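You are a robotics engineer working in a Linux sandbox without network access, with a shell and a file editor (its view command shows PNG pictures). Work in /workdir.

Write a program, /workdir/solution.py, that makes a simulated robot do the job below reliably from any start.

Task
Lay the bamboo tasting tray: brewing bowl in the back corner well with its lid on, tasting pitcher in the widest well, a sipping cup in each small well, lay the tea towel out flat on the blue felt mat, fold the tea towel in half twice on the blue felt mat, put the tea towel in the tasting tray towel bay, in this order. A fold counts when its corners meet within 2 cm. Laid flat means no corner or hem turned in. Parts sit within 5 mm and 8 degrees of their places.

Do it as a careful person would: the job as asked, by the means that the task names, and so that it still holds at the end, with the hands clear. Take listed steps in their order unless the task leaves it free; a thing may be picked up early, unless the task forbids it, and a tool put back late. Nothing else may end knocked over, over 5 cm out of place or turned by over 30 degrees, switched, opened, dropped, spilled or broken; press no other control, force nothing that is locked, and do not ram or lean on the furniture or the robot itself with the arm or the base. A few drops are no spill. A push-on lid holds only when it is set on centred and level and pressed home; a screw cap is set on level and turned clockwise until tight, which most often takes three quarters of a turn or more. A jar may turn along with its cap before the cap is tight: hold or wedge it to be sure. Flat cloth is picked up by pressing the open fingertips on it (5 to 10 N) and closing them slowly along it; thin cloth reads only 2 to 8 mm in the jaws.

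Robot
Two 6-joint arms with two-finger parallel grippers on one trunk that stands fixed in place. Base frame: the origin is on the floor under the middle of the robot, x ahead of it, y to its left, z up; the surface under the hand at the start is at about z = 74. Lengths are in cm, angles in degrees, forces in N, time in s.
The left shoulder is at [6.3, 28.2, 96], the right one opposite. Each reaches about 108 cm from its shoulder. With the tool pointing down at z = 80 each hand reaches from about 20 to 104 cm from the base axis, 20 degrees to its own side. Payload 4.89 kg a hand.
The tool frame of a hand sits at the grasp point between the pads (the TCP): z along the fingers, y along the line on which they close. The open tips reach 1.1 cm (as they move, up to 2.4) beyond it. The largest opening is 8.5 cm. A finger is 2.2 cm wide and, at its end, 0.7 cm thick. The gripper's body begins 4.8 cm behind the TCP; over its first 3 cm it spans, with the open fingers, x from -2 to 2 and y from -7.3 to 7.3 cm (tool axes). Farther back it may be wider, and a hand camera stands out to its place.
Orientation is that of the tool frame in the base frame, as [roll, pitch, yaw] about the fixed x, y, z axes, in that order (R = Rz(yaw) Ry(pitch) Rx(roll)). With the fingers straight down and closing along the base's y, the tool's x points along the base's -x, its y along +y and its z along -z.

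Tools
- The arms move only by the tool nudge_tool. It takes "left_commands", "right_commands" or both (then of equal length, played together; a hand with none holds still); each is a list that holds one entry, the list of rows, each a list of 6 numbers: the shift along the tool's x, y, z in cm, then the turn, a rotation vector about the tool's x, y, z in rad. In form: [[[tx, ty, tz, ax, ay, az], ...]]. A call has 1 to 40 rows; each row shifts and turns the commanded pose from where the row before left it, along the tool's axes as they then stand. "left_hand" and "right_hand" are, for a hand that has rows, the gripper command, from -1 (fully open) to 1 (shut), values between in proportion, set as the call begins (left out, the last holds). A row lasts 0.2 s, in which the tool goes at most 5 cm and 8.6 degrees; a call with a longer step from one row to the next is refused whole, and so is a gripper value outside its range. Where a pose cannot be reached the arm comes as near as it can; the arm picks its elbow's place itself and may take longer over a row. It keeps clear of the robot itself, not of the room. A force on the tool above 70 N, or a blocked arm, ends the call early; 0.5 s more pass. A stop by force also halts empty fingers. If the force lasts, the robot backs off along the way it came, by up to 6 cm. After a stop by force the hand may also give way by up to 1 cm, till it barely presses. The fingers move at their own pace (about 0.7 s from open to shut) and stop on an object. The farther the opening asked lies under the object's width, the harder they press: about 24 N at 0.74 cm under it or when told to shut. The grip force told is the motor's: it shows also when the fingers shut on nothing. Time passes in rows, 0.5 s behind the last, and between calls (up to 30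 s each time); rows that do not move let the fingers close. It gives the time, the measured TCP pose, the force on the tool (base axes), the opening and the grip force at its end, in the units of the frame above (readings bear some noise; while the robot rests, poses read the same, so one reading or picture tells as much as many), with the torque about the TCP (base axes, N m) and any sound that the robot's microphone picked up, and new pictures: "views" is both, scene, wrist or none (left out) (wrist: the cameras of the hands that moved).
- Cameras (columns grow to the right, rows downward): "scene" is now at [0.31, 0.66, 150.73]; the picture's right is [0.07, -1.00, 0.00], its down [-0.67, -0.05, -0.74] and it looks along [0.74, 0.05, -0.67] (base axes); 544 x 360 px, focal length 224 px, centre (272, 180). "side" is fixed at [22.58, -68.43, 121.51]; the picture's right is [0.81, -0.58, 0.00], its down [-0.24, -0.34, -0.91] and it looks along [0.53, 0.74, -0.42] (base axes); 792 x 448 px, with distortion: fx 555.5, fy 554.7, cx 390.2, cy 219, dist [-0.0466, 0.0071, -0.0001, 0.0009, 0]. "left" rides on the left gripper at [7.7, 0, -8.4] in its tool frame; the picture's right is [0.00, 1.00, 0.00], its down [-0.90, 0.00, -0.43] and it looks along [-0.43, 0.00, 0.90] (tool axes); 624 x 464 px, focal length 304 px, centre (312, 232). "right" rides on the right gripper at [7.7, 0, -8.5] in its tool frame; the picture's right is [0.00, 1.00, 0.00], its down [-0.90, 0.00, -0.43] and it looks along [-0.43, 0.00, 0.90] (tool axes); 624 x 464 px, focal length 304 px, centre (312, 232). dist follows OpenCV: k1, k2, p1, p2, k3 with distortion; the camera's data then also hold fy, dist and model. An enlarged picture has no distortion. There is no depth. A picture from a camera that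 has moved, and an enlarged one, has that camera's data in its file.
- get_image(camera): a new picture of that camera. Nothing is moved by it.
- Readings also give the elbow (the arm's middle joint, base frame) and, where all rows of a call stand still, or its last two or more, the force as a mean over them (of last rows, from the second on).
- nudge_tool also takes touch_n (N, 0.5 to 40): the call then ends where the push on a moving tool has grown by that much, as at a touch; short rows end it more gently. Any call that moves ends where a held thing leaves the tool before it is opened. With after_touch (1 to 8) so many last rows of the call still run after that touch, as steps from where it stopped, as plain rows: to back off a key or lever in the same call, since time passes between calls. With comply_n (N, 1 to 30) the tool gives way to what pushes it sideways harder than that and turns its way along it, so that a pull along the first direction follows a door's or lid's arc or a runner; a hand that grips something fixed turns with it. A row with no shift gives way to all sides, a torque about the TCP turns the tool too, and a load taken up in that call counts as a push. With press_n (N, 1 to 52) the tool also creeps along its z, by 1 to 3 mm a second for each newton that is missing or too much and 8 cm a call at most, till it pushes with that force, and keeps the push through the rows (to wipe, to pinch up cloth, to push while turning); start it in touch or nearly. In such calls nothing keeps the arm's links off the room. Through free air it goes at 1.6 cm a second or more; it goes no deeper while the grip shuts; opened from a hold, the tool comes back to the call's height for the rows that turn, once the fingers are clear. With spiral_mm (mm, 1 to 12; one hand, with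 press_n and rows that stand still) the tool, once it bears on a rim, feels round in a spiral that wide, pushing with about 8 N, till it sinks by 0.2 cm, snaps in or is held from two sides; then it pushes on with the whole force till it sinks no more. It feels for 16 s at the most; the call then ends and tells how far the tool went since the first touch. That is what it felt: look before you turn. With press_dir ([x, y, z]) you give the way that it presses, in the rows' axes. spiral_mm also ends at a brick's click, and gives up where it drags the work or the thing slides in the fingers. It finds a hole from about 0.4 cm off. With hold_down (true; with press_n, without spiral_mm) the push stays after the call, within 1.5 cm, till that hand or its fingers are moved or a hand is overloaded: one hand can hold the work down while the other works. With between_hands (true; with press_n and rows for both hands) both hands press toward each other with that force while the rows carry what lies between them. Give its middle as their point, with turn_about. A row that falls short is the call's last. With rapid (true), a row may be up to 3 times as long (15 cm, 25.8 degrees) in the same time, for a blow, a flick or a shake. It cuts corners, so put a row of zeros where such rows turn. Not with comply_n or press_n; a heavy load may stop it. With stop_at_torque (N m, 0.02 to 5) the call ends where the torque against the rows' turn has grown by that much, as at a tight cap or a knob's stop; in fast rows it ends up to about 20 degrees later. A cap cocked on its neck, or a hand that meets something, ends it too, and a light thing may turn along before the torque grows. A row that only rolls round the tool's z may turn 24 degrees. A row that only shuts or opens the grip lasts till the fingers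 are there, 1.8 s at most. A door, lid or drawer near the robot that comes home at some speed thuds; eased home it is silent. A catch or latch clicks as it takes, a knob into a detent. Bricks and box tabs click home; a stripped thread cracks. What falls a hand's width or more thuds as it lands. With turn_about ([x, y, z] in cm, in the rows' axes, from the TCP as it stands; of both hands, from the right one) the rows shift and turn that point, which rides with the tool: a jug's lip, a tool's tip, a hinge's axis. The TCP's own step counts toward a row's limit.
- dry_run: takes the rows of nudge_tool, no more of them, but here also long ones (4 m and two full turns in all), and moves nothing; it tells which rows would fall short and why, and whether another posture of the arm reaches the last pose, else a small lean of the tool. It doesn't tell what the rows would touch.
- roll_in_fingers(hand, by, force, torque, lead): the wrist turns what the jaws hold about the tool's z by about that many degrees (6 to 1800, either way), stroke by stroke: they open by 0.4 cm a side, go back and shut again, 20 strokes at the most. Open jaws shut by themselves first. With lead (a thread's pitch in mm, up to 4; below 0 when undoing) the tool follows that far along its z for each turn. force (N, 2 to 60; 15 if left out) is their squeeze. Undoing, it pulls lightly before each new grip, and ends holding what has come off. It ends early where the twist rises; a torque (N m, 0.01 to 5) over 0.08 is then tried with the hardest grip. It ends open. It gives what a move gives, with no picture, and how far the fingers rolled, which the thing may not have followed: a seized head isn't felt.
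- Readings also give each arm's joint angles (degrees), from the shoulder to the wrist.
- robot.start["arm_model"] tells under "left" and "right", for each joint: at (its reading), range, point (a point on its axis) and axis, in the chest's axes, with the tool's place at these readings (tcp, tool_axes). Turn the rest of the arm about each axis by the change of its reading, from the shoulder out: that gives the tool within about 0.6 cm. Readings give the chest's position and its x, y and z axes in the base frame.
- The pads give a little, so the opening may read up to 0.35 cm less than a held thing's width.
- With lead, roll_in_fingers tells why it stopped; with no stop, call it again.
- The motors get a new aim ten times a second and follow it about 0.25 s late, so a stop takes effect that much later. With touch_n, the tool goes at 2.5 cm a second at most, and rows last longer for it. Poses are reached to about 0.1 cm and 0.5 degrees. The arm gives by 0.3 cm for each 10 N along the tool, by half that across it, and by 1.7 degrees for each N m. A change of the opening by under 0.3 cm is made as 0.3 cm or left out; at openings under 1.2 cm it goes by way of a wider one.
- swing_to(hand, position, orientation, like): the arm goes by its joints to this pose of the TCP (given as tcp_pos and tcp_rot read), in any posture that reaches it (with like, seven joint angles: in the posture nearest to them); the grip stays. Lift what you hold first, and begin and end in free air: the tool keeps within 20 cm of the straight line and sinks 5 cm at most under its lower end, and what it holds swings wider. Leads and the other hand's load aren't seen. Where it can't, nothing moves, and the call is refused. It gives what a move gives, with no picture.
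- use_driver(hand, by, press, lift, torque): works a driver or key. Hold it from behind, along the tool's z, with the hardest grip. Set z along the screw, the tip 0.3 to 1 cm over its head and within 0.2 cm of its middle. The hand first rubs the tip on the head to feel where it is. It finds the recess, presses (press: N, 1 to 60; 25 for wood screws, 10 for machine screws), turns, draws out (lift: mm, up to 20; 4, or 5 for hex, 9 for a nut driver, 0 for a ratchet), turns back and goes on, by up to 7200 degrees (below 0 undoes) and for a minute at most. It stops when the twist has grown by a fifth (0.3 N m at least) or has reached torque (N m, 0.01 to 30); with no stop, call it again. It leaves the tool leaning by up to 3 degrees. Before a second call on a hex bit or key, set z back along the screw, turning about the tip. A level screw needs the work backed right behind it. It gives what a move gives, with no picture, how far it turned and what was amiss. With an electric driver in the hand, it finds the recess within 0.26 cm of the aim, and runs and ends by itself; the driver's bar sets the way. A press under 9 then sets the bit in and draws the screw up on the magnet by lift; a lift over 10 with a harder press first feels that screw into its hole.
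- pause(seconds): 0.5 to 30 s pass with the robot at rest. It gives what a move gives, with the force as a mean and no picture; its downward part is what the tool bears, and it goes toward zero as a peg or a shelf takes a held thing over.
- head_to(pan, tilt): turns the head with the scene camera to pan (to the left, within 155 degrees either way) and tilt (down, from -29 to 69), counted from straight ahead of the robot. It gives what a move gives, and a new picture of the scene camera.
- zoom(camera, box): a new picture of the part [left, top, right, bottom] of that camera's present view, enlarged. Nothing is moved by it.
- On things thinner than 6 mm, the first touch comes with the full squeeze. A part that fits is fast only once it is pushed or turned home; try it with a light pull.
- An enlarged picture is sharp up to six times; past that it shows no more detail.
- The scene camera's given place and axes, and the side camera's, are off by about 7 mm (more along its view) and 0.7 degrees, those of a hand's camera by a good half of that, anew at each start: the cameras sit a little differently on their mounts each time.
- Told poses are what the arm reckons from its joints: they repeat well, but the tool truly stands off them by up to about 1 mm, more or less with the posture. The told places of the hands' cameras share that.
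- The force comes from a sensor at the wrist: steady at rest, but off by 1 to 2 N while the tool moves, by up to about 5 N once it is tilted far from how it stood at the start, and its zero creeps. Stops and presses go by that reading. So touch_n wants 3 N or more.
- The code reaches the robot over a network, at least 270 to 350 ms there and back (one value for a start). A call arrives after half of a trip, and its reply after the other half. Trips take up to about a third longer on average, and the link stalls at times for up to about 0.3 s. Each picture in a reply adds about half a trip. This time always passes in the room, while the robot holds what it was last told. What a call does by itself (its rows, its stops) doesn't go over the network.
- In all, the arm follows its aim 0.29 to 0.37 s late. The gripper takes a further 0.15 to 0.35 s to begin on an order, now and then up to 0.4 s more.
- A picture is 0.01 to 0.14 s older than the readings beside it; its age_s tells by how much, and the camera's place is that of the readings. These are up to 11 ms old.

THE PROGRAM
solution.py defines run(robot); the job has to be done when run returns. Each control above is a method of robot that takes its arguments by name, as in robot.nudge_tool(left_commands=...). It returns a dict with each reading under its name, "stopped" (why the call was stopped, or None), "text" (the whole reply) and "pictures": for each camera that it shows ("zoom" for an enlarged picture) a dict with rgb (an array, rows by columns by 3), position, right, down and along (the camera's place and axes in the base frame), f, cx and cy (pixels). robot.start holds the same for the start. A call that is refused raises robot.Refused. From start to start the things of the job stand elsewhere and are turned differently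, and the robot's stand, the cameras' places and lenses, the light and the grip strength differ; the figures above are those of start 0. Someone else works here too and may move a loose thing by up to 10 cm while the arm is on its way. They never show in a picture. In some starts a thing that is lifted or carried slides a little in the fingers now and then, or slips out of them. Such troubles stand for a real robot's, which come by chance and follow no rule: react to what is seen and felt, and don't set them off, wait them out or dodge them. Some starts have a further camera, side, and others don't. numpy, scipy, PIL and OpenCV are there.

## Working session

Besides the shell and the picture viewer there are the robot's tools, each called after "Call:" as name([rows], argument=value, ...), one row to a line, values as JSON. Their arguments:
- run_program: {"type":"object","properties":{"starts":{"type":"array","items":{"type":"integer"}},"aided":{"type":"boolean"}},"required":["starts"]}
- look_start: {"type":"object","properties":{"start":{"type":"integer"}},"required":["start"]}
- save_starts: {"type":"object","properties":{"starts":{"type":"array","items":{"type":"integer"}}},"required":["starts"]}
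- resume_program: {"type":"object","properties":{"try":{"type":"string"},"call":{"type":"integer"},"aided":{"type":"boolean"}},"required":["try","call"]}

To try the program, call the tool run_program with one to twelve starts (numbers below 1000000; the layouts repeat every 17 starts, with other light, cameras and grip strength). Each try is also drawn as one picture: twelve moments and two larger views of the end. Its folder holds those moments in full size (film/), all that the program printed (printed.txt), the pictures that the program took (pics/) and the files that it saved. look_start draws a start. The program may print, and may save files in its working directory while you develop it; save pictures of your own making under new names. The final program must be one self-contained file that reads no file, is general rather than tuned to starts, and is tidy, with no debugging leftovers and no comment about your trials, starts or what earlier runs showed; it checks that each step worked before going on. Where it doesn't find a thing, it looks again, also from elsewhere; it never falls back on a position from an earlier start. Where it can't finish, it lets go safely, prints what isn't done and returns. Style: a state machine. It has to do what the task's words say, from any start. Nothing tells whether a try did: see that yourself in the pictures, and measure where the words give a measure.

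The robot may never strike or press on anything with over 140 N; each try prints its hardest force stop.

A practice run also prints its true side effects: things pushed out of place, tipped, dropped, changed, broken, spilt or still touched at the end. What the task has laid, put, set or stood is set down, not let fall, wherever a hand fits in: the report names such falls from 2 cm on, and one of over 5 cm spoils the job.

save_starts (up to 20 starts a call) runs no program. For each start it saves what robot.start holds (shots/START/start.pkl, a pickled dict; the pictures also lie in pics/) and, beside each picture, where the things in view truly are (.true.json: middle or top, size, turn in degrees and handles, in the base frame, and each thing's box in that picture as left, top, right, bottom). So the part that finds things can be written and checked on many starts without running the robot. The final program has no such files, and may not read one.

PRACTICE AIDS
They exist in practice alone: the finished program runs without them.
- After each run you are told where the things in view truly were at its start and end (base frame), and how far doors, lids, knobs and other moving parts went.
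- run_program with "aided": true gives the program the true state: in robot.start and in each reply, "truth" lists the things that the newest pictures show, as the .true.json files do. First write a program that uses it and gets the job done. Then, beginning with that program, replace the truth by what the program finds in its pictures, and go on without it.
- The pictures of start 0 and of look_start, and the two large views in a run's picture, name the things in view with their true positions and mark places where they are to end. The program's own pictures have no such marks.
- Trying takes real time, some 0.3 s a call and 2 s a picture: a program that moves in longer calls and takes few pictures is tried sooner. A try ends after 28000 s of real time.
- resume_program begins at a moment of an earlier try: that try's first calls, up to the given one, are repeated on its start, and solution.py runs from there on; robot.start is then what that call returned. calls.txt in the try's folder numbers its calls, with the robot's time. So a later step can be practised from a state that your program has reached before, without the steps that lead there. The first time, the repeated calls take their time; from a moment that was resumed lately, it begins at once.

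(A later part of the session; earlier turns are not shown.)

```bash
cd /workdir; cat src/p0_geometry.py src/p1_robot.py
```

```text
"""Lay the bamboo tasting tray, then spread, fold and stow the tea towel.

Lengths are in cm, angles in degrees, places in the robot's base frame.
"""
from collections import Counter
from dataclasses import dataclass, replace
from functools import cached_property
from itertools import combinations, permutations, product

import cv2
import numpy as np
from scipy import ndimage
from scipy.optimize import least_squares
from scipy.spatial.transform import Rotation

HANDS = ("left", "right")
SIDE = {"left": 1.0, "right": -1.0}
UP = np.array([0.0, 0.0, 1.0])
FINGERS_DOWN = np.diag([-1.0, 1.0, -1.0])
TABLE_Z = 74.0
MAX_OPENING = 8.5
MAT_Z = TABLE_Z + 0.4
# The table top's extent about the middle of the mat, and how far the walls stand off it.
TABLE_FRONT, TABLE_BACK, TABLE_LEFT = -22.5, 32.5, 63.5
WALL_GAP = 1.7

# Colours as hue, spread of the hue and least saturation.
BLUE = (222, 25, 0.25)
BAMBOO = (36, 13, 0.28)
RED = (5, 17, 0.30)


class Trouble(Exception):
    """A step cannot be carried out."""


# ---------------------------------------------------------------- geometry

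def unit(v):
    v = np.asarray(v, float)
    return v / max(np.linalg.norm(v), 1e-9)


def dist(a, b):
    return float(np.linalg.norm(np.asarray(a, float) - b))


def heading(v):
    return float(np.degrees(np.arctan2(v[1], v[0])))


def direction(angle):
    return np.array([np.cos(np.radians(angle)), np.sin(np.radians(angle))])


def wrap(angle, period=360.0):
    return (angle + period / 2) % period - period / 2


def lifted(xy, z):
    """Points of the plane, put at height z."""
    xy = np.asarray(xy, float)[..., :2]
    return np.concatenate([xy, np.broadcast_to(z, xy.shape[:-1])[..., None]], -1)


def turn(axis, angle):
    return Rotation.from_rotvec(unit(axis) * np.radians(angle)).as_matrix()


def tool_down(yaw=0.0, lean=0.0):
    """Fingers down and closing across the heading yaw; a positive lean points them along it."""
    return turn(UP, yaw) @ turn((0, -1, 0), lean) @ FINGERS_DOWN


def tip_reach(opening):
    """How far the fingertips stand beyond the TCP."""
    return 2.4 - 5.7 * (1 - np.sqrt(1 - ((opening / 2 - 0.55) / 5.7) ** 2))


def gripper_points(position, rotation, opening):
    """Points on the outside of the fingers, the gripper's body and the camera."""
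    tip, pad = tip_reach(opening), opening / 2
    profile = [(1.1, pad, tip), (1.1, pad + 0.7, tip), (1.1, pad + 0.9, tip - 1.5), (1.1, pad + 1.3, tip - 3),
               (1.6, pad + 2.8, tip - 4.5), (2.0, pad + 3.1, -4.8), (2.0, pad / 2, -4.8), (10.0, 2.2, -8.0)]
    local = [(x * across, y * side, z) for x, y, z in profile for across in (-1, 0, 1) for side in (-1, 1)
             if x < 5 or across > 0]
    return position + np.array(local) @ rotation.T


def beads(a, b, radius, count):
    """A capsule as rows of x, y, z, radius."""
    return np.column_stack([np.linspace(a, b, count), np.full(count, radius)])


def gap(first, second):
    """The least clearance between two sets of spheres."""
    apart = np.linalg.norm(first[:, None, :3] - second[None, :, :3], axis=-1)
    return float((apart - first[:, None, 3] - second[None, :, 3]).min())


@dataclass
class Rect:
    """A rectangle in the plane; size[0] runs along the heading yaw."""
    centre: np.ndarray
    yaw: float
    size: np.ndarray

    @classmethod
    def around(cls, points):
        """The smallest rectangle round the points, with its yaw within 45 degrees of straight ahead."""
        centre, size, angle = cv2.minAreaRect(np.asarray(points, np.float32))
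        yaw = wrap(angle, 90.0)
        return cls(np.array(centre), yaw, np.array(size if round((angle - yaw) / 90) % 2 == 0 else size[::-1]))

    @property
    def axes(self):
        return np.array([direction(self.yaw), direction(self.yaw + 90)])

    def at(self, *local):
        return self.centre + np.array(local) @ self.axes

    def local(self, points):
        return (np.asarray(points, float)[..., :2] - self.centre) @ self.axes.T

    def outside(self, points):
        """How far the points lie outside the rectangle; negative inside."""
        return (np.abs(self.local(points)) - self.size / 2).max(-1)




# ---------------------------------------------------------------- arms and cameras

class Arm:
    """Closed-form kinematics of one arm, in the elbow-up posture that it starts in."""

    def __init__(self, start, hand):
        model = start["arm_model"][hand]
        point, axis = np.array(model["point"]), np.array(model["axis"])
        self.base = point[0] + start["chest position"]
        self.side = SIDE[hand]
        across = axis[1]

        def in_plane(v):
            return np.linalg.norm(v - across * (v @ across))

        self.upper = in_plane(point[3] - point[1])
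        self.fore = in_plane(point[4] - point[3])
        self.offset = abs((point[5] - point[0]) @ across)
        self.wrist_link = abs((point[6] - point[5]) @ axis[5])
        self.tool_link = abs((model["tcp"] - point[5]) @ axis[6])

    def solve(self, position, rotation):
        """The joints' places for a tool pose, the reach left over and the wrist's roll."""
        wrist = position - self.tool_link * rotation[:, 2]
        flat = (wrist - self.base)[:2]
        swing = np.degrees(np.arcsin(min(1.0, self.offset / np.linalg.norm(flat))))
        ahead = lifted(direction(heading(flat) + self.side * swing), 0.0)
        left = np.cross(UP, ahead)
        link = unit(np.cross(rotation[:, 2], left))
        knuckle = wrist - self.wrist_link * link
        end = knuckle + self.side * self.offset * left
        span = dist(end, self.base)
        along = (span ** 2 + self.upper ** 2 - self.fore ** 2) / (2 * span)
        chord = unit(end - self.base)
        rise = np.sqrt(max(self.upper ** 2 - along ** 2, 0.0))
        return dict(wrist=wrist, knuckle=knuckle, end=end, outward=self.side * left,
                    elbow=self.base + along * chord + rise * np.cross(chord, left),
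                    spare=self.upper + self.fore - span,
                    roll=np.degrees(np.arctan2(rotation[:, 1] @ link, -rotation[:, 0] @ link)))

    def reaches(self, position, rotation):
        joints = self.solve(position, rotation)
        return joints["spare"] > 0.3 and abs(joints["roll"]) < 171

    def blendable(self, position, rotation):
        """A pose as place, yaw and lean, so that blends of two never wind the wrist past its stop."""
        *_, z, w = Rotation.from_matrix(rotation @ FINGERS_DOWN).as_quat()
        ahead = heading(position - self.base) + 10 * self.side
        yaw = ahead + wrap(np.degrees(2 * np.arctan2(z, w)) - ahead)
        lean = Rotation.from_matrix(turn(UP, -yaw) @ rotation @ FINGERS_DOWN).as_rotvec()
        return np.r_[position, np.radians(yaw), lean[:2]]

    @staticmethod
    def unblended(numbers):
        spin = Rotation.from_rotvec(numbers[3] * UP) * Rotation.from_rotvec([*numbers[4:], 0.0])
        return numbers[:3], spin.as_matrix() @ FINGERS_DOWN

    def spheres(self, position, rotation):
        """The forearm, the wrist, the gripper's body and the camera."""
        j = self.solve(position, rotation)
        link = unit(j["wrist"] - j["knuckle"])

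        def on_tool(*local):
            return position + rotation @ local

        return np.vstack([
            beads(j["elbow"], j["elbow"] - 14 * j["outward"], 5.8, 3),
            beads(j["elbow"], j["end"], 4.2, 9),
            beads(j["end"] + 2 * j["outward"], j["knuckle"], 4.2, 5),
            beads(j["knuckle"] - 2 * link, j["wrist"], 4.2, 4),
            beads(j["wrist"] - 2 * rotation[:, 2], on_tool(0, 0, -11), 4.3, 5),
            beads(on_tool(0, -4.5, -6), on_tool(0, 4.5, -6), 2.6, 4),
            beads(on_tool(8, 0, -9.5), on_tool(8, 0, -9.5), 3.0, 1)])


def white_balance(rgb):
    """Gains that make the pale, bright parts of a picture grey."""
    colours = rgb[::4, ::4].reshape(-1, 3) + 1.0
    pale = colours[colours.min(1) > 0.68 * colours.max(1)]
    if len(pale) < 200:
        return np.ones(3)
    pale = pale[pale.sum(1) >= np.percentile(pale.sum(1), 60)]
    return 1 / np.median(pale / pale.mean(1, keepdims=True), 0)


@dataclass
class View:
    """A picture with the pose and the lens of its camera."""
    rgb: np.ndarray
    position: np.ndarray
    axes: np.ndarray
    focal: float
    centre: np.ndarray
    clear: np.ndarray

    @classmethod
    def of(cls, picture, gains):
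        axes = np.column_stack([picture["right"], picture["down"], picture["along"]])
        rgb = (picture["rgb"] * gains / 255).astype(np.float32)
        return cls(rgb, np.array(picture["position"], float), Rotation.from_matrix(axes).as_matrix(),
                   picture["f"], np.array([picture["cx"], picture["cy"]]), np.ones(rgb.shape[:2], np.float32))

    def without_fingers(self, position, rotation, opening=MAX_OPENING):
        """The same picture with the gripper marked as hiding what lies behind it."""
        clear = self.clear.copy()
        tip, pad = tip_reach(opening), opening / 2
        boxes = [((-2.0, 2.0), (-7.6, 7.6), (-6.5, -4.7))]
        for side in (-1, 1):
            boxes.append(((-1.35, 1.35), (side * (pad - 0.2), side * (pad + 1.0)), (-3.5, tip + 0.25)))
            boxes.append(((-1.7, 1.7), (side * (pad - 0.5), side * (pad + 3.3)), (-5.0, tip - 4.1)))
        for box in boxes:
            corners = self.project(position + np.array(list(product(*box))) @ rotation.T)
            cv2.fillConvexPoly(clear, cv2.convexHull(np.clip(corners, -9999, 9999).astype(np.int32)), 0.0)
        return replace(self, clear=clear)

    @cached_property
    def hsv(self):
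        return cv2.cvtColor(cv2.GaussianBlur(self.rgb, (0, 0), 0.8), cv2.COLOR_RGB2HSV)

    def coloured(self, colour):
        """1 where the picture shows that colour, else 0."""
        hue, spread, saturation = colour
        return ((np.abs(wrap(self.hsv[..., 0] - hue)) < spread) & (self.hsv[..., 1] > saturation)
                & (self.hsv[..., 2] > 0.07)).astype(np.float32)

    def shifted(self, error):
        """The same picture with a mounting error (cm and rad, in the camera's axes) taken out."""
        return replace(self, position=self.position + self.axes @ error[:3],
                       axes=self.axes @ Rotation.from_rotvec(error[3:6]).as_matrix())

    def project(self, points):
        local = (np.asarray(points, float) - self.position) @ self.axes
        return self.centre + self.focal * local[..., :2] / np.maximum(local[..., 2:], 1e-3)

    def rays(self, pixels):
        return lifted((np.asarray(pixels, float) - self.centre) / self.focal, 1.0) @ self.axes.T

    def on_plane(self, pixels, z):
        rays = self.rays(pixels)
        return (self.position + rays * (z - self.position[2]) / rays[..., 2:])[..., :2]

    def sample(self, image, points, outside=0.0):
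        """The values of an image of this view's size at a 2-D array of points."""
        uv = np.clip(self.project(points) - 0.5, -9, 9999).astype(np.float32)
        return cv2.remap(image, uv[..., 0], uv[..., 1], cv2.INTER_LINEAR,
                         borderMode=cv2.BORDER_CONSTANT, borderValue=(outside,) * 3)


class Body:
    """The robot's controls in terms of poses in the base frame. A path is a list of (position, rotation)."""

    def __init__(self, robot):
        self.robot = robot
        self.state = robot.start
        self.arm = {hand: Arm(robot.start, hand) for hand in HANDS}
        self.camera_error = {hand: np.zeros(6) for hand in HANDS}
        self.gains = {name: white_balance(picture["rgb"]) for name, picture in robot.start["pictures"].items()}
        self.walls = np.full(2, np.inf)

    def position(self, hand):
        return np.array(self.state[hand + "_tcp_pos"], float)

    def rotation(self, hand):
        return Rotation.from_euler("xyz", self.state[hand + "_tcp_rot"], degrees=True).as_matrix()

    def pose(self, hand):
        return self.position(hand), self.rotation(hand)

    def opening(self, hand):
        return self.state[hand + "_grip_width"]

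    def squeeze(self, hand):
        return self.state[hand + "_finger_force"]

    def force(self, hand):
        return np.array(self.state.get(hand + "_mean force", self.state[hand + "_ft_force"]), float)

    def look(self, hand):
        picture = self.robot.get_image(camera=hand)["pictures"][hand]
        view = View.of(picture, self.gains[hand]).shifted(self.camera_error[hand])
        return view.without_fingers(*self.pose(hand), self.opening(hand))

    def room(self, poses):
        """The least clearance of the arms from the walls and from each other; negative if out of reach."""
        if not all(self.arm[hand].reaches(*pose) for hand, pose in poses.items()):
            return -9.0
        balls = {hand: self.arm[hand].spheres(*poses.get(hand, self.pose(hand))) for hand in HANDS}
        return min(gap(*balls.values()), *((self.walls - balls[hand][:, :2] - balls[hand][:, 3:]).min()
                                           for hand in poses))

    def steps(self, paths, step=4.5, start=None):
        """The poses, row by row, that take the hands along their paths in step with each other."""
        now = {hand: self.arm[hand].blendable(*(start[hand] if start else self.pose(hand))) for hand in paths}
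        steps = []
        for goals in zip(*paths.values()):
            ends = {hand: self.arm[hand].blendable(*goal) for hand, goal in zip(paths, goals)}
            legs = [ends[hand] - now[hand] for hand in paths]
            count = max(max(np.linalg.norm(leg[:3]) / step, (abs(leg[3]) + np.linalg.norm(leg[4:])) / 0.148)
                        for leg in legs)
            for share in np.linspace(0, 1, int(count) + 2)[1:]:
                steps.append({hand: Arm.unblended(now[hand] + share * leg) for hand, leg in zip(paths, legs)})
            now = ends
        return steps

    def is_free(self, paths, start=None):
        return all(self.room(poses) > 0.3 for poses in self.steps(paths, start=start))

    def move(self, paths, step=4.5, opening=None, settle=0, **options):
        """Follow the paths; gives the reason if the hands did not get to their ends."""
        rows = {hand: [] for hand in paths}
        last = {hand: self.pose(hand) for hand in paths}
        for poses in self.steps(paths, step):
            for hand, (position, rotation) in poses.items():
                before, axes = last[hand]
                rows[hand].append([*((position - before) @ axes).tolist(),
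                                   *Rotation.from_matrix(axes.T @ rotation).as_rotvec().tolist()])
            last = poses
        rows = {hand: part + [[0.0] * 6] * settle for hand, part in rows.items()}
        for first in range(0, len(next(iter(rows.values()))), 40):
            call = {hand + "_commands": [part[first:first + 40]] for hand, part in rows.items()}
            if opening is not None and first == 0:
                call.update({hand + "_hand": float(1 - 2 * opening / MAX_OPENING) for hand in rows})
            self.state = self.robot.nudge_tool(**call, **options)
            if self.state["stopped"]:
                return self.state["stopped"]
        if "press_n" not in options and any(
                dist(self.position(hand), position) > 1.0 or np.trace(self.rotation(hand).T @ rotation) < 2.99
                for hand, (position, rotation) in last.items()):
            return "the arm fell short"
        return None

    def go(self, paths, **options):
        """A move through free air, which has to be possible and to arrive."""
        if not self.is_free(paths):
            raise Trouble("no free way for the arm")
        reason = self.move(paths, **options)
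        if reason:
            raise Trouble(reason)

    def travel(self, hand, pose, **options):
        """Go to a pose above the table, by way of open space where the straight way is not free."""
        here, base = self.pose(hand), self.arm[hand].base
        z = max(here[0][2], pose[0][2], TABLE_Z + 20)
        ways = [[pose]]
        for hub in (lifted(base[:2] + 72 * unit((pose[0] - base)[:2]), z), np.array([68.0, 24.0 * SIDE[hand], z])):
            ways += [[(hub, here[1]), (hub, pose[1]), pose], [(hub, tool_down()), (hub, pose[1]), pose]]
        self.go({hand: next((way for way in ways if self.is_free({hand: way})), ways[0])}, **options)

    def travel_both(self, poses, **options):
        """Both hands go to poses above the table: together if they can, else one makes way for the other."""
        if self.is_free({hand: [pose] for hand, pose in poses.items()}):
            return self.go({hand: [pose] for hand, pose in poses.items()}, **options)
        for hand in sorted(HANDS, key=lambda hand: -SIDE[hand] * self.position(hand)[1]):
            self.travel(hand, (np.array([64.0, 40.0 * SIDE[hand], TABLE_Z + 28]), tool_down()), **options)
        for hand, pose in poses.items():
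            self.travel(hand, pose, **options)

    def hold(self, hands, rows=1, **options):
        """Rows that stand still, for working the fingers or pressing."""
        return self.move({hand: [] for hand in hands}, settle=rows, **options)

    def shift(self, hands, by, **options):
        return self.move({hand: [(self.position(hand) + by, self.rotation(hand))] for hand in hands}, **options)
```

```bash
cd /workdir; cat src/p5_towel.py src/p6_cloth.py
```

```text
# ---------------------------------------------------------------- seeing the towel

TOWEL_SIZE = np.array([27.4, 29.6])


@dataclass
class Corner:
    """A tip of the towel's outline, the two ways along the outline, and how likely it is a free corner."""
    point: np.ndarray
    onward: np.ndarray
    back: np.ndarray
    score: float
    index: int = 0
    features: tuple = ()


def outward(onward):
    """The normal that points out of an anticlockwise outline."""
    return np.array([onward[1], -onward[0]])


class Towel:
    """The towel's anticlockwise outline, from pictures taken from above."""
    STEP = 0.25

    def __init__(self, views, near, z=MAT_Z + 0.15):
        self.patch = patch = Patch(near, 36.0, 0.12)
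        clear = np.array([patch.seen(view, view.clear, z) > 0.99 for view in views])
        red = np.array([patch.seen(view, view.coloured(RED), z) > 0.5 for view in views])
        mask = ndimage.binary_closing((red | ~clear).all(0) & clear.any(0), iterations=2)
        labels, count = ndimage.label(ndimage.binary_opening(ndimage.binary_fill_holes(mask), iterations=2))
        blots = [blot for blot in (labels == k + 1 for k in range(count)) if blot.sum() * patch.step ** 2 > 80]
        if not blots:
            raise Trouble("the towel is not to be seen")
        self.mask = mask = min(blots, key=lambda blot: dist(patch.points[blot].mean(0), near))
        self.area = mask.sum() * patch.step ** 2
        self.whole = (ndimage.binary_dilation(mask, iterations=4) & ~ndimage.binary_erosion(clear.any(0))).sum() < 30
        self.centre = patch.points[mask].mean(0)
        self.shades = [np.where(seen & mask, np.log(patch.seen(view, view.rgb, z).mean(-1) + 0.02), np.nan)
                       for view, seen in zip(views, clear)]
        pixels = max(cv2.findContours(mask.T.astype(np.uint8), cv2.RETR_EXTERNAL, cv2.CHAIN_APPROX_NONE)[0], key=len)
        loop = ndimage.gaussian_filter1d(patch.place(pixels[:, 0]), 1.5, axis=0, mode="wrap")
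        if cv2.contourArea(loop.astype(np.float32), oriented=True) < 0:
            loop = loop[::-1]
        way = np.r_[0, np.cumsum(np.linalg.norm(np.roll(loop, -1, 0) - loop, axis=1))]
        self.outline = np.column_stack([np.interp(np.arange(0, way[-1], self.STEP), way[:-1], part, period=way[-1])
                                        for part in loop.T])
        self.box = Rect.around(self.outline)

    def rim(self, point, normal):
        """The point, moved along the normal onto the outline close to it; None if there is none."""
        offsets = self.outline - point
        beyond = offsets @ normal
        close = (np.abs(offsets @ outward(normal)) < 1.1) & (np.abs(beyond) < 3.5)
        return point + np.percentile(beyond[close], 80) * normal if close.any() else None

    @cached_property
    def corners(self):
        """The outline's tips."""
        points = self.outline @ (1, 1j)
        bend = np.angle((np.roll(points, -8) - points) / (points - np.roll(points, 8)), deg=True)
        tips = np.nonzero((bend > 30) & (bend == ndimage.maximum_filter1d(bend, 17, mode="wrap")))[0]
        return [replace(self.corner(np.roll(points, -tip)), index=tip) for tip in tips]

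    def corner(self, points):
        """Judge the tip at the first of these points: a free corner is square, sharp, straight and evenly lit."""
        arms, middles, wobble = [], [], 0.0
        for arm in (points[3:20], points[-3:-20:-1]):
            along = np.polyfit(np.arange(len(arm)), arm, 1)[0]
            arms.append(along / abs(along))
            middles.append(arm.mean())
            wobble += ((arm - arm.mean()) / arms[-1]).imag.std()
        angle = np.angle(arms[1] / arms[0], deg=True) % 360
        meet = middles[0] + arms[0] * ((middles[1] - middles[0]) / arms[1]).imag / (arms[0] / arms[1]).imag
        blunt = abs(meet - points[0])
        point, onward, back = (np.array([v.real, v.imag]) for v in (meet if blunt < 0.6 else points[0], *arms))
        inside = (np.linalg.norm(self.patch.points - point, axis=-1) < 5) & self.inner
        patches = [shade[inside][np.isfinite(shade[inside])] for shade in self.shades]
        uneven = max([np.ptp(np.percentile(values, (2, 98))) for values in patches if len(values) > 20], default=1.0)
        score = np.exp(-((angle - 90) / 25) ** 2 - (wobble / 0.3) ** 2 - (blunt / 1.2) ** 2 - (uneven / 0.5) ** 2)
        return Corner(point, onward, back, score, 0, (angle, wobble, blunt, uneven))

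    @cached_property
    def inner(self):
        return ndimage.binary_erosion(self.mask, iterations=3)

    def hems(self):
        """Pairs of tips in anticlockwise order, each with the likelihood that they are the ends of one hem."""
        pairs = []
        for first, second in permutations(self.corners, 2):
            span = dist(first.point, second.point)
            way = (second.index - first.index) % len(self.outline) * self.STEP
            if 13 < span < TOWEL_SIZE[1] + 1.5 and way < len(self.outline) * self.STEP / 2:
                shape = (max(TOWEL_SIZE[0] - span, 0) / 9) ** 2 + ((way - span) / 6) ** 2
                pairs.append(((first.score + 0.08) * (second.score + 0.08) * np.exp(-shape), first, second))
        return sorted(pairs, key=lambda pair: -pair[0])

    @cached_property
    def quad(self):
        """The outline's points that lie farthest into the corners of its box, anticlockwise from the far right."""
        return np.array([self.outline[np.argmax(self.box.local(self.outline) @ signs)]
                         for signs in ((1, -1), (1, 1), (-1, 1), (-1, -1))])

    @cached_property
    def sides(self):
        return np.linalg.norm(np.roll(self.quad, -1, 0) - self.quad, axis=1)

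    def bluntness(self):
        return np.array([min(self.corners, key=lambda corner: dist(corner.point, point)).features[2] for point in self.quad])

# ---------------------------------------------------------------- handling the towel

PINCH_OPENING = 3.6
PINCH_FORCE = 7.0
PINCH_INSET = 0.8
PINCH_ALONG = 1.6
RELEASE_OPENING = 5.5
LAY_HEIGHT = 1.4
FLIP_WORTH = 0.25
FOLD_HEIGHT, FOLD_SHORT, FOLD_LEAN = 1.0, 1.0, 0.0


def by_tips(tips, rotation, opening=0.0):
    """The tool's pose that puts the fingertips at a point."""
    return tips - tip_reach(opening) * rotation[:, 2], rotation


def as_paths(stations):
    """A list of poses for each hand, from a list of stations that each give all hands' poses."""
    return {hand: [station[hand] for station in stations] for hand in stations[0]}


def all_raised(poses, by):
    return {hand: raised(pose, by) for hand, pose in poses.items()}


@dataclass
class Pinch:
    """Where a hand takes the cloth: the middle between the fingertips and the heading across which they close."""
    point: np.ndarray
    yaw: float
    pose: tuple


class Cloth:
    """Looking at the towel, pinching it and moving it, with one hand or both."""

    def __init__(self, body, mat):
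        self.body, self.mat = body, mat

    def tips(self, hand):
        position, rotation = self.body.pose(hand)
        return position + tip_reach(self.body.opening(hand)) * rotation[:, 2]

    def reaching(self, hand, tips, rotation):
        """The pose with shut fingertips at a point, leaning away from the arm's base as far as it has to."""
        arm = self.body.arm[hand]
        axis = np.cross(lifted(tips - arm.base, 0.0), UP)
        poses = (by_tips(tips, turn(axis, lean) @ rotation) for lean in range(0, 50, 2))
        return next((pose for pose in poses if arm.solve(*pose)["spare"] > 1.2), by_tips(tips, rotation))

    def look(self, near, z=MAT_Z + 0.15):
        """The towel as both hands see it from either side of a place."""
        body = self.body
        x, y = min(near[0], self.mat.centre[0]) - 2, near[1]
        poses = {hand: self.reaching(hand, np.array([x, y + 11 * SIDE[hand], TABLE_Z + 27]), tool_down(-90 * SIDE[hand]))
                 for hand in HANDS}
        body.travel_both(poses, opening=MAX_OPENING, settle=1)
        self.views = [body.look(hand) for hand in HANDS]
        return Towel(self.views, near, z)

    # ---- pinching

    def pinch_at(self, hand, point, yaw):
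        """Open fingertips on the cloth, closing across the heading yaw; None if the arm cannot get there."""
        arm, z = self.body.arm[hand], MAT_Z if self.mat.outside(point) < 1 else TABLE_Z
        for lean in sorted(range(-36, 37, 2), key=abs):
            rotation = tool_down(yaw, lean)
            pose = by_tips(lifted(point, z + 1.1 * abs(rotation[2, 0])), rotation, PINCH_OPENING)
            if all(arm.reaches(*raised(pose, by)) for by in (-0.5, 5.0)) and arm.solve(*pose)["spare"] > 0.7:
                return Pinch(point, yaw, pose)
        return None

    def pinch_on_rim(self, hand, towel, point, normal, yaw):
        """A pinch with one fingertip on the cloth and the other just beyond its rim, so that little is doubled."""
        rim = towel.rim(point, normal)
        return None if rim is None else self.pinch_at(hand, rim - PINCH_INSET * normal, yaw)

    def take(self, pinches):
        """Press the open fingertips on the cloth and close them along it."""
        body, hands = self.body, list(pinches)
        body.move({hand: [raised(pinch.pose, 0.5)] for hand, pinch in pinches.items()}, step=0.5, touch_n=4)
        for _ in range(3):
            body.hold(hands, rows=4, press_n=PINCH_FORCE)
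            if all(body.force(hand)[2] > PINCH_FORCE / 2 for hand in hands):
                break
        body.hold(hands, rows=2, opening=0.0, press_n=PINCH_FORCE)
        body.shift(hands, 0.6 * UP, step=0.4)
        for hand in hands:
            if self.holds(hand) and body.squeeze(hand) < 12:
                body.hold([hand], opening=body.opening(hand) + 0.35)
                body.hold([hand], rows=2, opening=0.0)
        if not all(self.holds(hand) for hand in hands):
            raise Trouble("the fingers did not catch the towel")

    def holds(self, hand):
        return 0.05 < self.body.opening(hand) < 2.5 and self.body.squeeze(hand) > 1.5

    def carry(self, stations, step=2.2, settle=1):
        self.body.go(as_paths(stations), step=step, settle=settle)
        if not all(self.holds(hand) for hand in stations[0]):
            raise Trouble("the towel has left the fingers")

    def release(self, hands, away=np.zeros(3)):
        body = self.body
        body.hold(hands, rows=2, opening=RELEASE_OPENING)
        body.move({hand: [(body.position(hand) + by, body.rotation(hand)) for by in (away + UP, away + 8 * UP)]
                   for hand in hands}, step=2.0)

    # ---- spreading

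    def abreast(self, middle, z, span, turns, line=90.0):
        """Both hands on a hem that runs along the heading line from the right hand to the left one."""
        return {hand: self.reaching(hand, lifted(middle + SIDE[hand] * span / 2 * direction(line), MAT_Z + z),
                                    tool_down(line + turns[hand])) for hand in HANDS}

    def lift_stations(self, pinches, turns):
        left, right = (pinches[hand].point for hand in HANDS)
        middle, span, line = (left + right) / 2, dist(left, right) - 0.5, heading(left - right)
        return [self.abreast(middle + share * (self.mat.centre - middle), 6 + 25 * share, span, turns,
                             line + share * wrap(90 - line)) for share in np.linspace(0, 1, 5)]

    def lay_stations(self, span, turns):
        """The hanging towel touches down beyond the mat's middle and is drawn out towards the robot."""
        return [self.abreast(self.mat.centre + (x, 0), z, span, turns)
                for x, z in ((22, 29), (17, 23), (-10.5, 5), (-14.2, LAY_HEIGHT))]

    def plan_spread(self, towel, shunned=()):
        """The best hem to lift the towel by, as each hand's pinch and its turn against the hem."""
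        best = (0.0, None, None)
        for merit, first, second in towel.hems():
            ends = [(first.point + PINCH_ALONG * first.onward, outward(first.onward), heading(first.onward)),
                    (second.point + PINCH_ALONG * second.back, -outward(second.back), heading(second.back))]
            for flipped, halves in product((False, True), product((0, 180), repeat=2)):
                worth = merit * (FLIP_WORTH if flipped else 1.0) * 0.97 ** (sum(halves) / 180)
                if worth <= best[0]:
                    continue
                pinches = {hand: self.pinch_on_rim(hand, towel, point, normal, yaw + half)
                           for hand, (point, normal, yaw), half in zip(HANDS, ends[::-1] if flipped else ends, halves)}
                if None in pinches.values():
                    continue
                turns = {"left": 180 + halves[0], "right": halves[1]}
                poses = {hand: pinch.pose for hand, pinch in pinches.items()}
                stations = [poses, *self.lift_stations(pinches, turns), *self.lay_stations(26.0, turns)]
                if self.body.is_free(as_paths(stations), start=all_raised(poses, 5)):
                    best = (worth, pinches, turns)
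        if best[1] is None:
            raise Trouble("no way to take the towel")
        return best[1:]

    def pull(self):
        """How hard the towel draws the hands together."""
        self.body.hold(HANDS, rows=3)
        return (self.body.force("right") - self.body.force("left"))[1] / 2

    def stretch(self, turns):
        """Part the hands till the hem between them is just taut; gives their distance."""
        span, slack = dist(self.tips("left"), self.tips("right")), self.pull()
        while span < 31:
            span += 1.0
            self.carry([self.abreast(self.mat.centre, 31, span, turns)], step=0.4, settle=0)
            pull = self.pull() - slack
            if pull > 0.9:
                return span - pull / 2.2
        return span

    # ---- folding

    def plan_fold(self, towel, side, hands):
        """Pinches at the ends or in the middle of a side of the towel, and where on the opposite side they go."""
        first, second, third, fourth = np.roll(towel.quad, -side, 0)
        along, opposite = unit(second - first), unit(third - fourth)
        pinches, goals = {}, {}
        for hand in hands:
            off = SIDE[hand] * (dist(first, second) / 2 - PINCH_ALONG) * (len(hands) - 1)
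            yaw = heading(-SIDE[hand] * along)
            pinches[hand] = self.pinch_on_rim(hand, towel, (first + second) / 2 + off * along, outward(along), yaw)
            goals[hand] = ((third + fourth) / 2 + off * opposite, yaw + wrap(heading(opposite) - heading(along)))
        if None in pinches.values():
            raise Trouble("the towel's side is out of reach")
        return pinches, goals

    def on_arc(self, pinches, goals, share, z):
        """The hands at that share of the way from their pinches to their goals."""
        poses = {}
        for hand, pinch in pinches.items():
            point, yaw = goals[hand]
            lean = turn(np.cross(UP, lifted(point - pinch.point, 0.0)), share * FOLD_LEAN)
            poses[hand] = self.reaching(hand, lifted(pinch.point + share * (point - pinch.point), MAT_Z + z),
                                        lean @ tool_down(pinch.yaw + share * (yaw - pinch.yaw)))
        return poses

    def fold(self, towel, pinches, goals):
        """Carry the pinched side over, see where the opposite side now lies, and set it down on that."""
        way = np.mean([goals[hand][0] - pinch.point for hand, pinch in pinches.items()], 0)
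        length, ahead = np.linalg.norm(way), unit(way)
        arc = [(0.03, 0.09), (0.13, 0.22), (0.28, 0.32), (0.45, 0.34), (0.6, 0.28), (0.7, 0.2)]
        self.carry([self.on_arc(pinches, goals, share, z * length) for share, z in arc], step=1.5)
        self.views = [self.body.look(hand) for hand in pinches]
        below = Towel(self.views, towel.centre)
        for hand, (point, yaw) in goals.items():
            rim = below.rim(point - ahead, ahead)
            if rim is None:
                raise Trouble("the towel's lower layer has moved")
            log('RIM', hand, point, rim)
            goals[hand] = (rim - FOLD_SHORT * ahead, yaw)
        self.carry([self.on_arc(pinches, goals, 0.94, FOLD_HEIGHT + 1.5), self.on_arc(pinches, goals, 1.0, FOLD_HEIGHT)],
                   step=1.0)
        log('FOLDTIPS', {hand: self.tips(hand) for hand in pinches})
        self.release(list(pinches), lifted(1.5 * ahead, 0.0))
```

```bash
cd /workdir; cat dev/dbg.py dev/tw.py dev/e12.py
```

```text
# ---- development helpers
import pickle, time, builtins, re
_T0 = time.time()
def log(*a):
    with open('log.txt', 'a') as f: f.write(' '.join(str(x) for x in a) + '\n')
def print(*a): log('PRINT', *a)
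np.set_printoptions(precision=2, suppress=True, linewidth=200)
class Spy:
    def __init__(s, robot):
        s._r = robot; s.start = robot.start; s.Refused = robot.Refused; s.n = 0; s.truth = {}; s.tw = None; s.seen = {}; s._note(robot.start)
    def _note(s, r):
        for t in r.get('truth') or []:
            s.truth[t['name']] = t
            if 'centre' in t and t['name'] != 'tea towel':
                old = s.seen.setdefault(t['name'], [])
                key = [*t['centre'], t.get('tilt', 0) / 10]
                if s.n and old and 'shirt' not in t['name'] and min(np.linalg.norm(np.array(o) - key) for o in old) > 0.25: log('      MOVED', t['name'], t['centre'], t['yaw'], t.get('tilt'))
                old.append(key)
            if t['name'] == 'tea towel':
                if s.tw is None or t['own_corners'] != s.tw['own_corners']: log('      tw', t['own_corners'], t['top_z'], t['lies_open'])
                s.tw = t
    def __getattr__(s, name):
        f = getattr(s._r, name)
        def g(**k):
            r = f(**k); s.n += 1; s.last = r
            if name == 'nudge_tool':
                hs = [h for h in ('left', 'right') if h + '_commands' in k]
                o = {a: b for a, b in k.items() if a in ('press_n', 'touch_n', 'spiral_mm')}
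                log(f"  [{s.n} t={r['time_s']} {time.time()-_T0:.0f}s n={len(k[hs[0]+'_commands'][0])} {o or ''}]", *[f"{h[0]} {r[h+'_tcp_pos']} F{r[h+'_ft_force']} w={r[h+'_grip_width']} g={r[h+'_finger_force']}" for h in hs], (r['stopped'] or '')[:90])
                for l in r['text'].split('\n'):
                    if l.split(':')[0] not in r and not l.startswith('stopped'): log('      >', l[:200])
            elif name == 'dry_run': log(f"  [{s.n} dry]", r['text'][:200])
            elif name != 'get_image': log(f"  [{s.n} {name}]")
            else: log(f"  [{s.n} pic {k['camera']}]")
            s._note(r)
            return r
        return g
def which(robot):
    return int(np.argmin(np.linalg.norm(np.array([[70.15, 30.19, 101.57], [63.51, 34.08, 103.96], [52.51, 30.75, 98.34], [56.02, 32.42, 102.75], [63.52, 26.09, 102.34], [67.89, 40.35, 104.45], [52.42, 29.17, 98.96], [69.75, 31.92, 101.77], [66.79, 31.86, 104.71], [67.82, 31.49, 98.75], [56.86, 23.07, 106.98], [53.35, 32.15, 99.97], [59.67, 20.04, 105.21], [66.89, 32.83, 103.63], [65.36, 34.39, 104.49], [56.09, 25.23, 99.61], [64.35, 37.31, 106.19]]) - robot.start['left_tcp_pos'], axis=1)))

def setup(robot, cal=True):
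    r=Spy(robot); j=Job(r)
    for h in HANDS: j.body.gains.setdefault(h,np.ones(3))
    if cal:
        j.find_mat(); j.calibrate_cameras()
    else:
        j.mat=Rect(np.array([81,-5.5]),0.,np.array([36.,35.])); j.body.walls=j.mat.centre+(TABLE_BACK,TABLE_LEFT)+WALL_GAP
    log('CAL',{h:e.round(5).tolist() for h,e in j.body.camera_error.items()})
    return r,j,j.body,Cloth(j.body,j.mat)
def own(r): return np.array(r.tw['own_corners']) if r.tw else np.zeros((4,3))
def snap(r,c,t,name,marks=(),at=None,half=(22,24)):
    P=Patch(c.mat.centre if at is None else at,half,0.1); ims=[P.seen(v,v.rgb,MAT_Z) for v in c.views]; cl=[P.seen(v,v.clear,MAT_Z)[...,None] for v in c.views]
    im=np.clip(255*sum(i*k for i,k in zip(ims,cl))/np.maximum(sum(cl),1e-3),0,255).astype(np.uint8)[::-1,::-1,::-1].copy()
    def px(p): q=(np.asarray(p)[:2]-P.low)/P.step; return int(im.shape[1]-1-q[1]),int(im.shape[0]-1-q[0])
    for k,p in enumerate(own(r)): cv2.circle(im,px(p),4,(0,255,255),1)
    for k in t.corners: cv2.putText(im,'%.2f'%k.score,px(k.point),0,.5,(255,255,255),1); cv2.circle(im,px(k.point),2,(255,255,255),-1)
    for p in marks: cv2.drawMarker(im,px(p),(0,255,0),0,10,2)
    if r.tw: cv2.putText(im,'%d%% z%.1f'%(100*r.tw['lies_open'],r.tw['top_z']),(5,im.shape[0]-8),0,.7,(0,255,255),2)
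    cv2.imwrite('v_%03d_%s.png'%(r.n,name),im)
    log('LOOK',r.n,name,'area %.0f'%t.area,t.box.centre,round(t.box.yaw,1),t.box.size,t.sides,t.bluntness(),t.whole,'own',own(r).tolist(),r.tw and r.tw['lies_open'],r.tw and r.tw['top_z'])
def jaw(r,h,name):
    p=r.zoom(camera=h,box=[192,150,432,330])['pictures']['zoom']
    cv2.imwrite('j_%03d_%s_%s.png'%(r.n,name,h[0]),p['rgb'][...,::-1])
def true_tray(r):
    t=r.truth['bamboo tasting tray']; return Rect(np.array(t['centre'][:2]),t['yaw']+90,TRAY_SIZE)
def isflat(t):
    return t.area>.95*TOWEL_SIZE.prod() and t.bluntness().max()<1.2
def hover(c,P): c.body.travel_both({h:raised(p.pose,5) for h,p in P.items()},opening=PINCH_OPENING)
def run(robot):
    global FLIP_WORTH,LAY_HEIGHT,FOLD_HEIGHT,FOLD_SHORT,FOLD_LEAN,PINCH_INSET,PINCH_OPENING
    v=which(robot); r,j,b,c=setup(robot)
    FOLD_HEIGHT,FOLD_LEAN=[(1.,0),(2.,0),(2.2,35)][v%3]
    log("VARIANT",FLIP_WORTH,LAY_HEIGHT,FOLD_HEIGHT,FOLD_LEAN)
    near=np.array([77.4,-31.9])
    for it in range(5):
        t=c.look(near); near=t.centre
        if isflat(t) or it==4: snap(r,c,t,f'it{it}',at=near); break
        P,turns=c.plan_spread(t); snap(r,c,t,f'it{it}',[p.point for p in P.values()],at=near)
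        log('PLAN',{h:(p.point,round(p.yaw)) for h,p in P.items()},turns)
        try:
            hover(c,P); c.take(P); log('PINCH',[(b.opening(h),b.squeeze(h)) for h in HANDS])
            c.carry(c.lift_stations(P,turns),step=2.5); span=c.stretch(turns)
            r.get_image(camera='left'); log('HANG',span,own(r).tolist(),r.tw['top_z'],c.tips('left'),c.tips('right'))
            near=c.mat.centre; c.carry(c.lay_stations(span,turns))
        except Trouble as e:
            log('TROUBLE',e,[(b.opening(h),b.squeeze(h)) for h in HANDS])
            if b.position('left')[2]>85: b.move(as_paths(c.lay_stations(22,turns)),step=2.5); near=c.mat.centre
        c.release(HANDS)
    if not isflat(t): return
    for k,hands in enumerate((HANDS,['left'])):
        n=t.box.axes[k]; P,G=c.plan_fold(t,k,hands); log('PLAN',{h:p and (p.point,round(p.yaw),p.pose[1][2,2]) for h,p in P.items()})
        if k: j.park('right')
        hover(c,P); c.take(P); log('PINCH',[(b.opening(h),b.squeeze(h)) for h in hands])
        for h in hands: jaw(r,h,f'f{k}')
        log('PINCHED',own(r).tolist())
        c.fold(t,P,G)
        t=c.look(t.centre-n*7); snap(r,c,t,f'fold{k}')
    PINCH_OPENING,PINCH_INSET=[(3.6,.8),(5.,1.2),(6.,1.2)][v//4]; log('STOW',PINCH_OPENING,PINCH_INSET)
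    n=t.box.axes[1]; P,G=c.plan_fold(t,1,['left']); j.park('right'); hover(c,P); c.take(P); log('PINCH',b.opening('left'),b.squeeze('left')); jaw(r,'left','st')
    tray=true_tray(r); bay=bay_of(tray); p=P['left']; yaw=p.yaw+wrap(tray.yaw-t.box.yaw)
    def at(xy,z,yaw): return {'left':c.reaching('left',lifted(xy,z),tool_down(yaw))}
    S=[at(p.point,MAT_Z+3,p.yaw),at(p.point-3*n,MAT_Z+17,p.yaw),at(bay.at(0,-8),MAT_Z+17,yaw),at(bay.at(0,-6),BAY_Z+12,yaw),at(bay.at(0,1),BAY_Z+7,yaw),at(bay.at(0,5),BAY_Z+1.6,yaw)]
    c.carry(S[:3],step=1.5); r.get_image(camera='left'); log('HANG',own(r).tolist(),r.tw['top_z'],c.tips('left'))
    c.carry(S[3:],step=1.2); c.release(['left'])
    t=c.look(bay.centre,BAY_Z+.5); snap(r,c,t,'bay',at=bay.centre); log('BAY',bay.local(own(r)).tolist())
```

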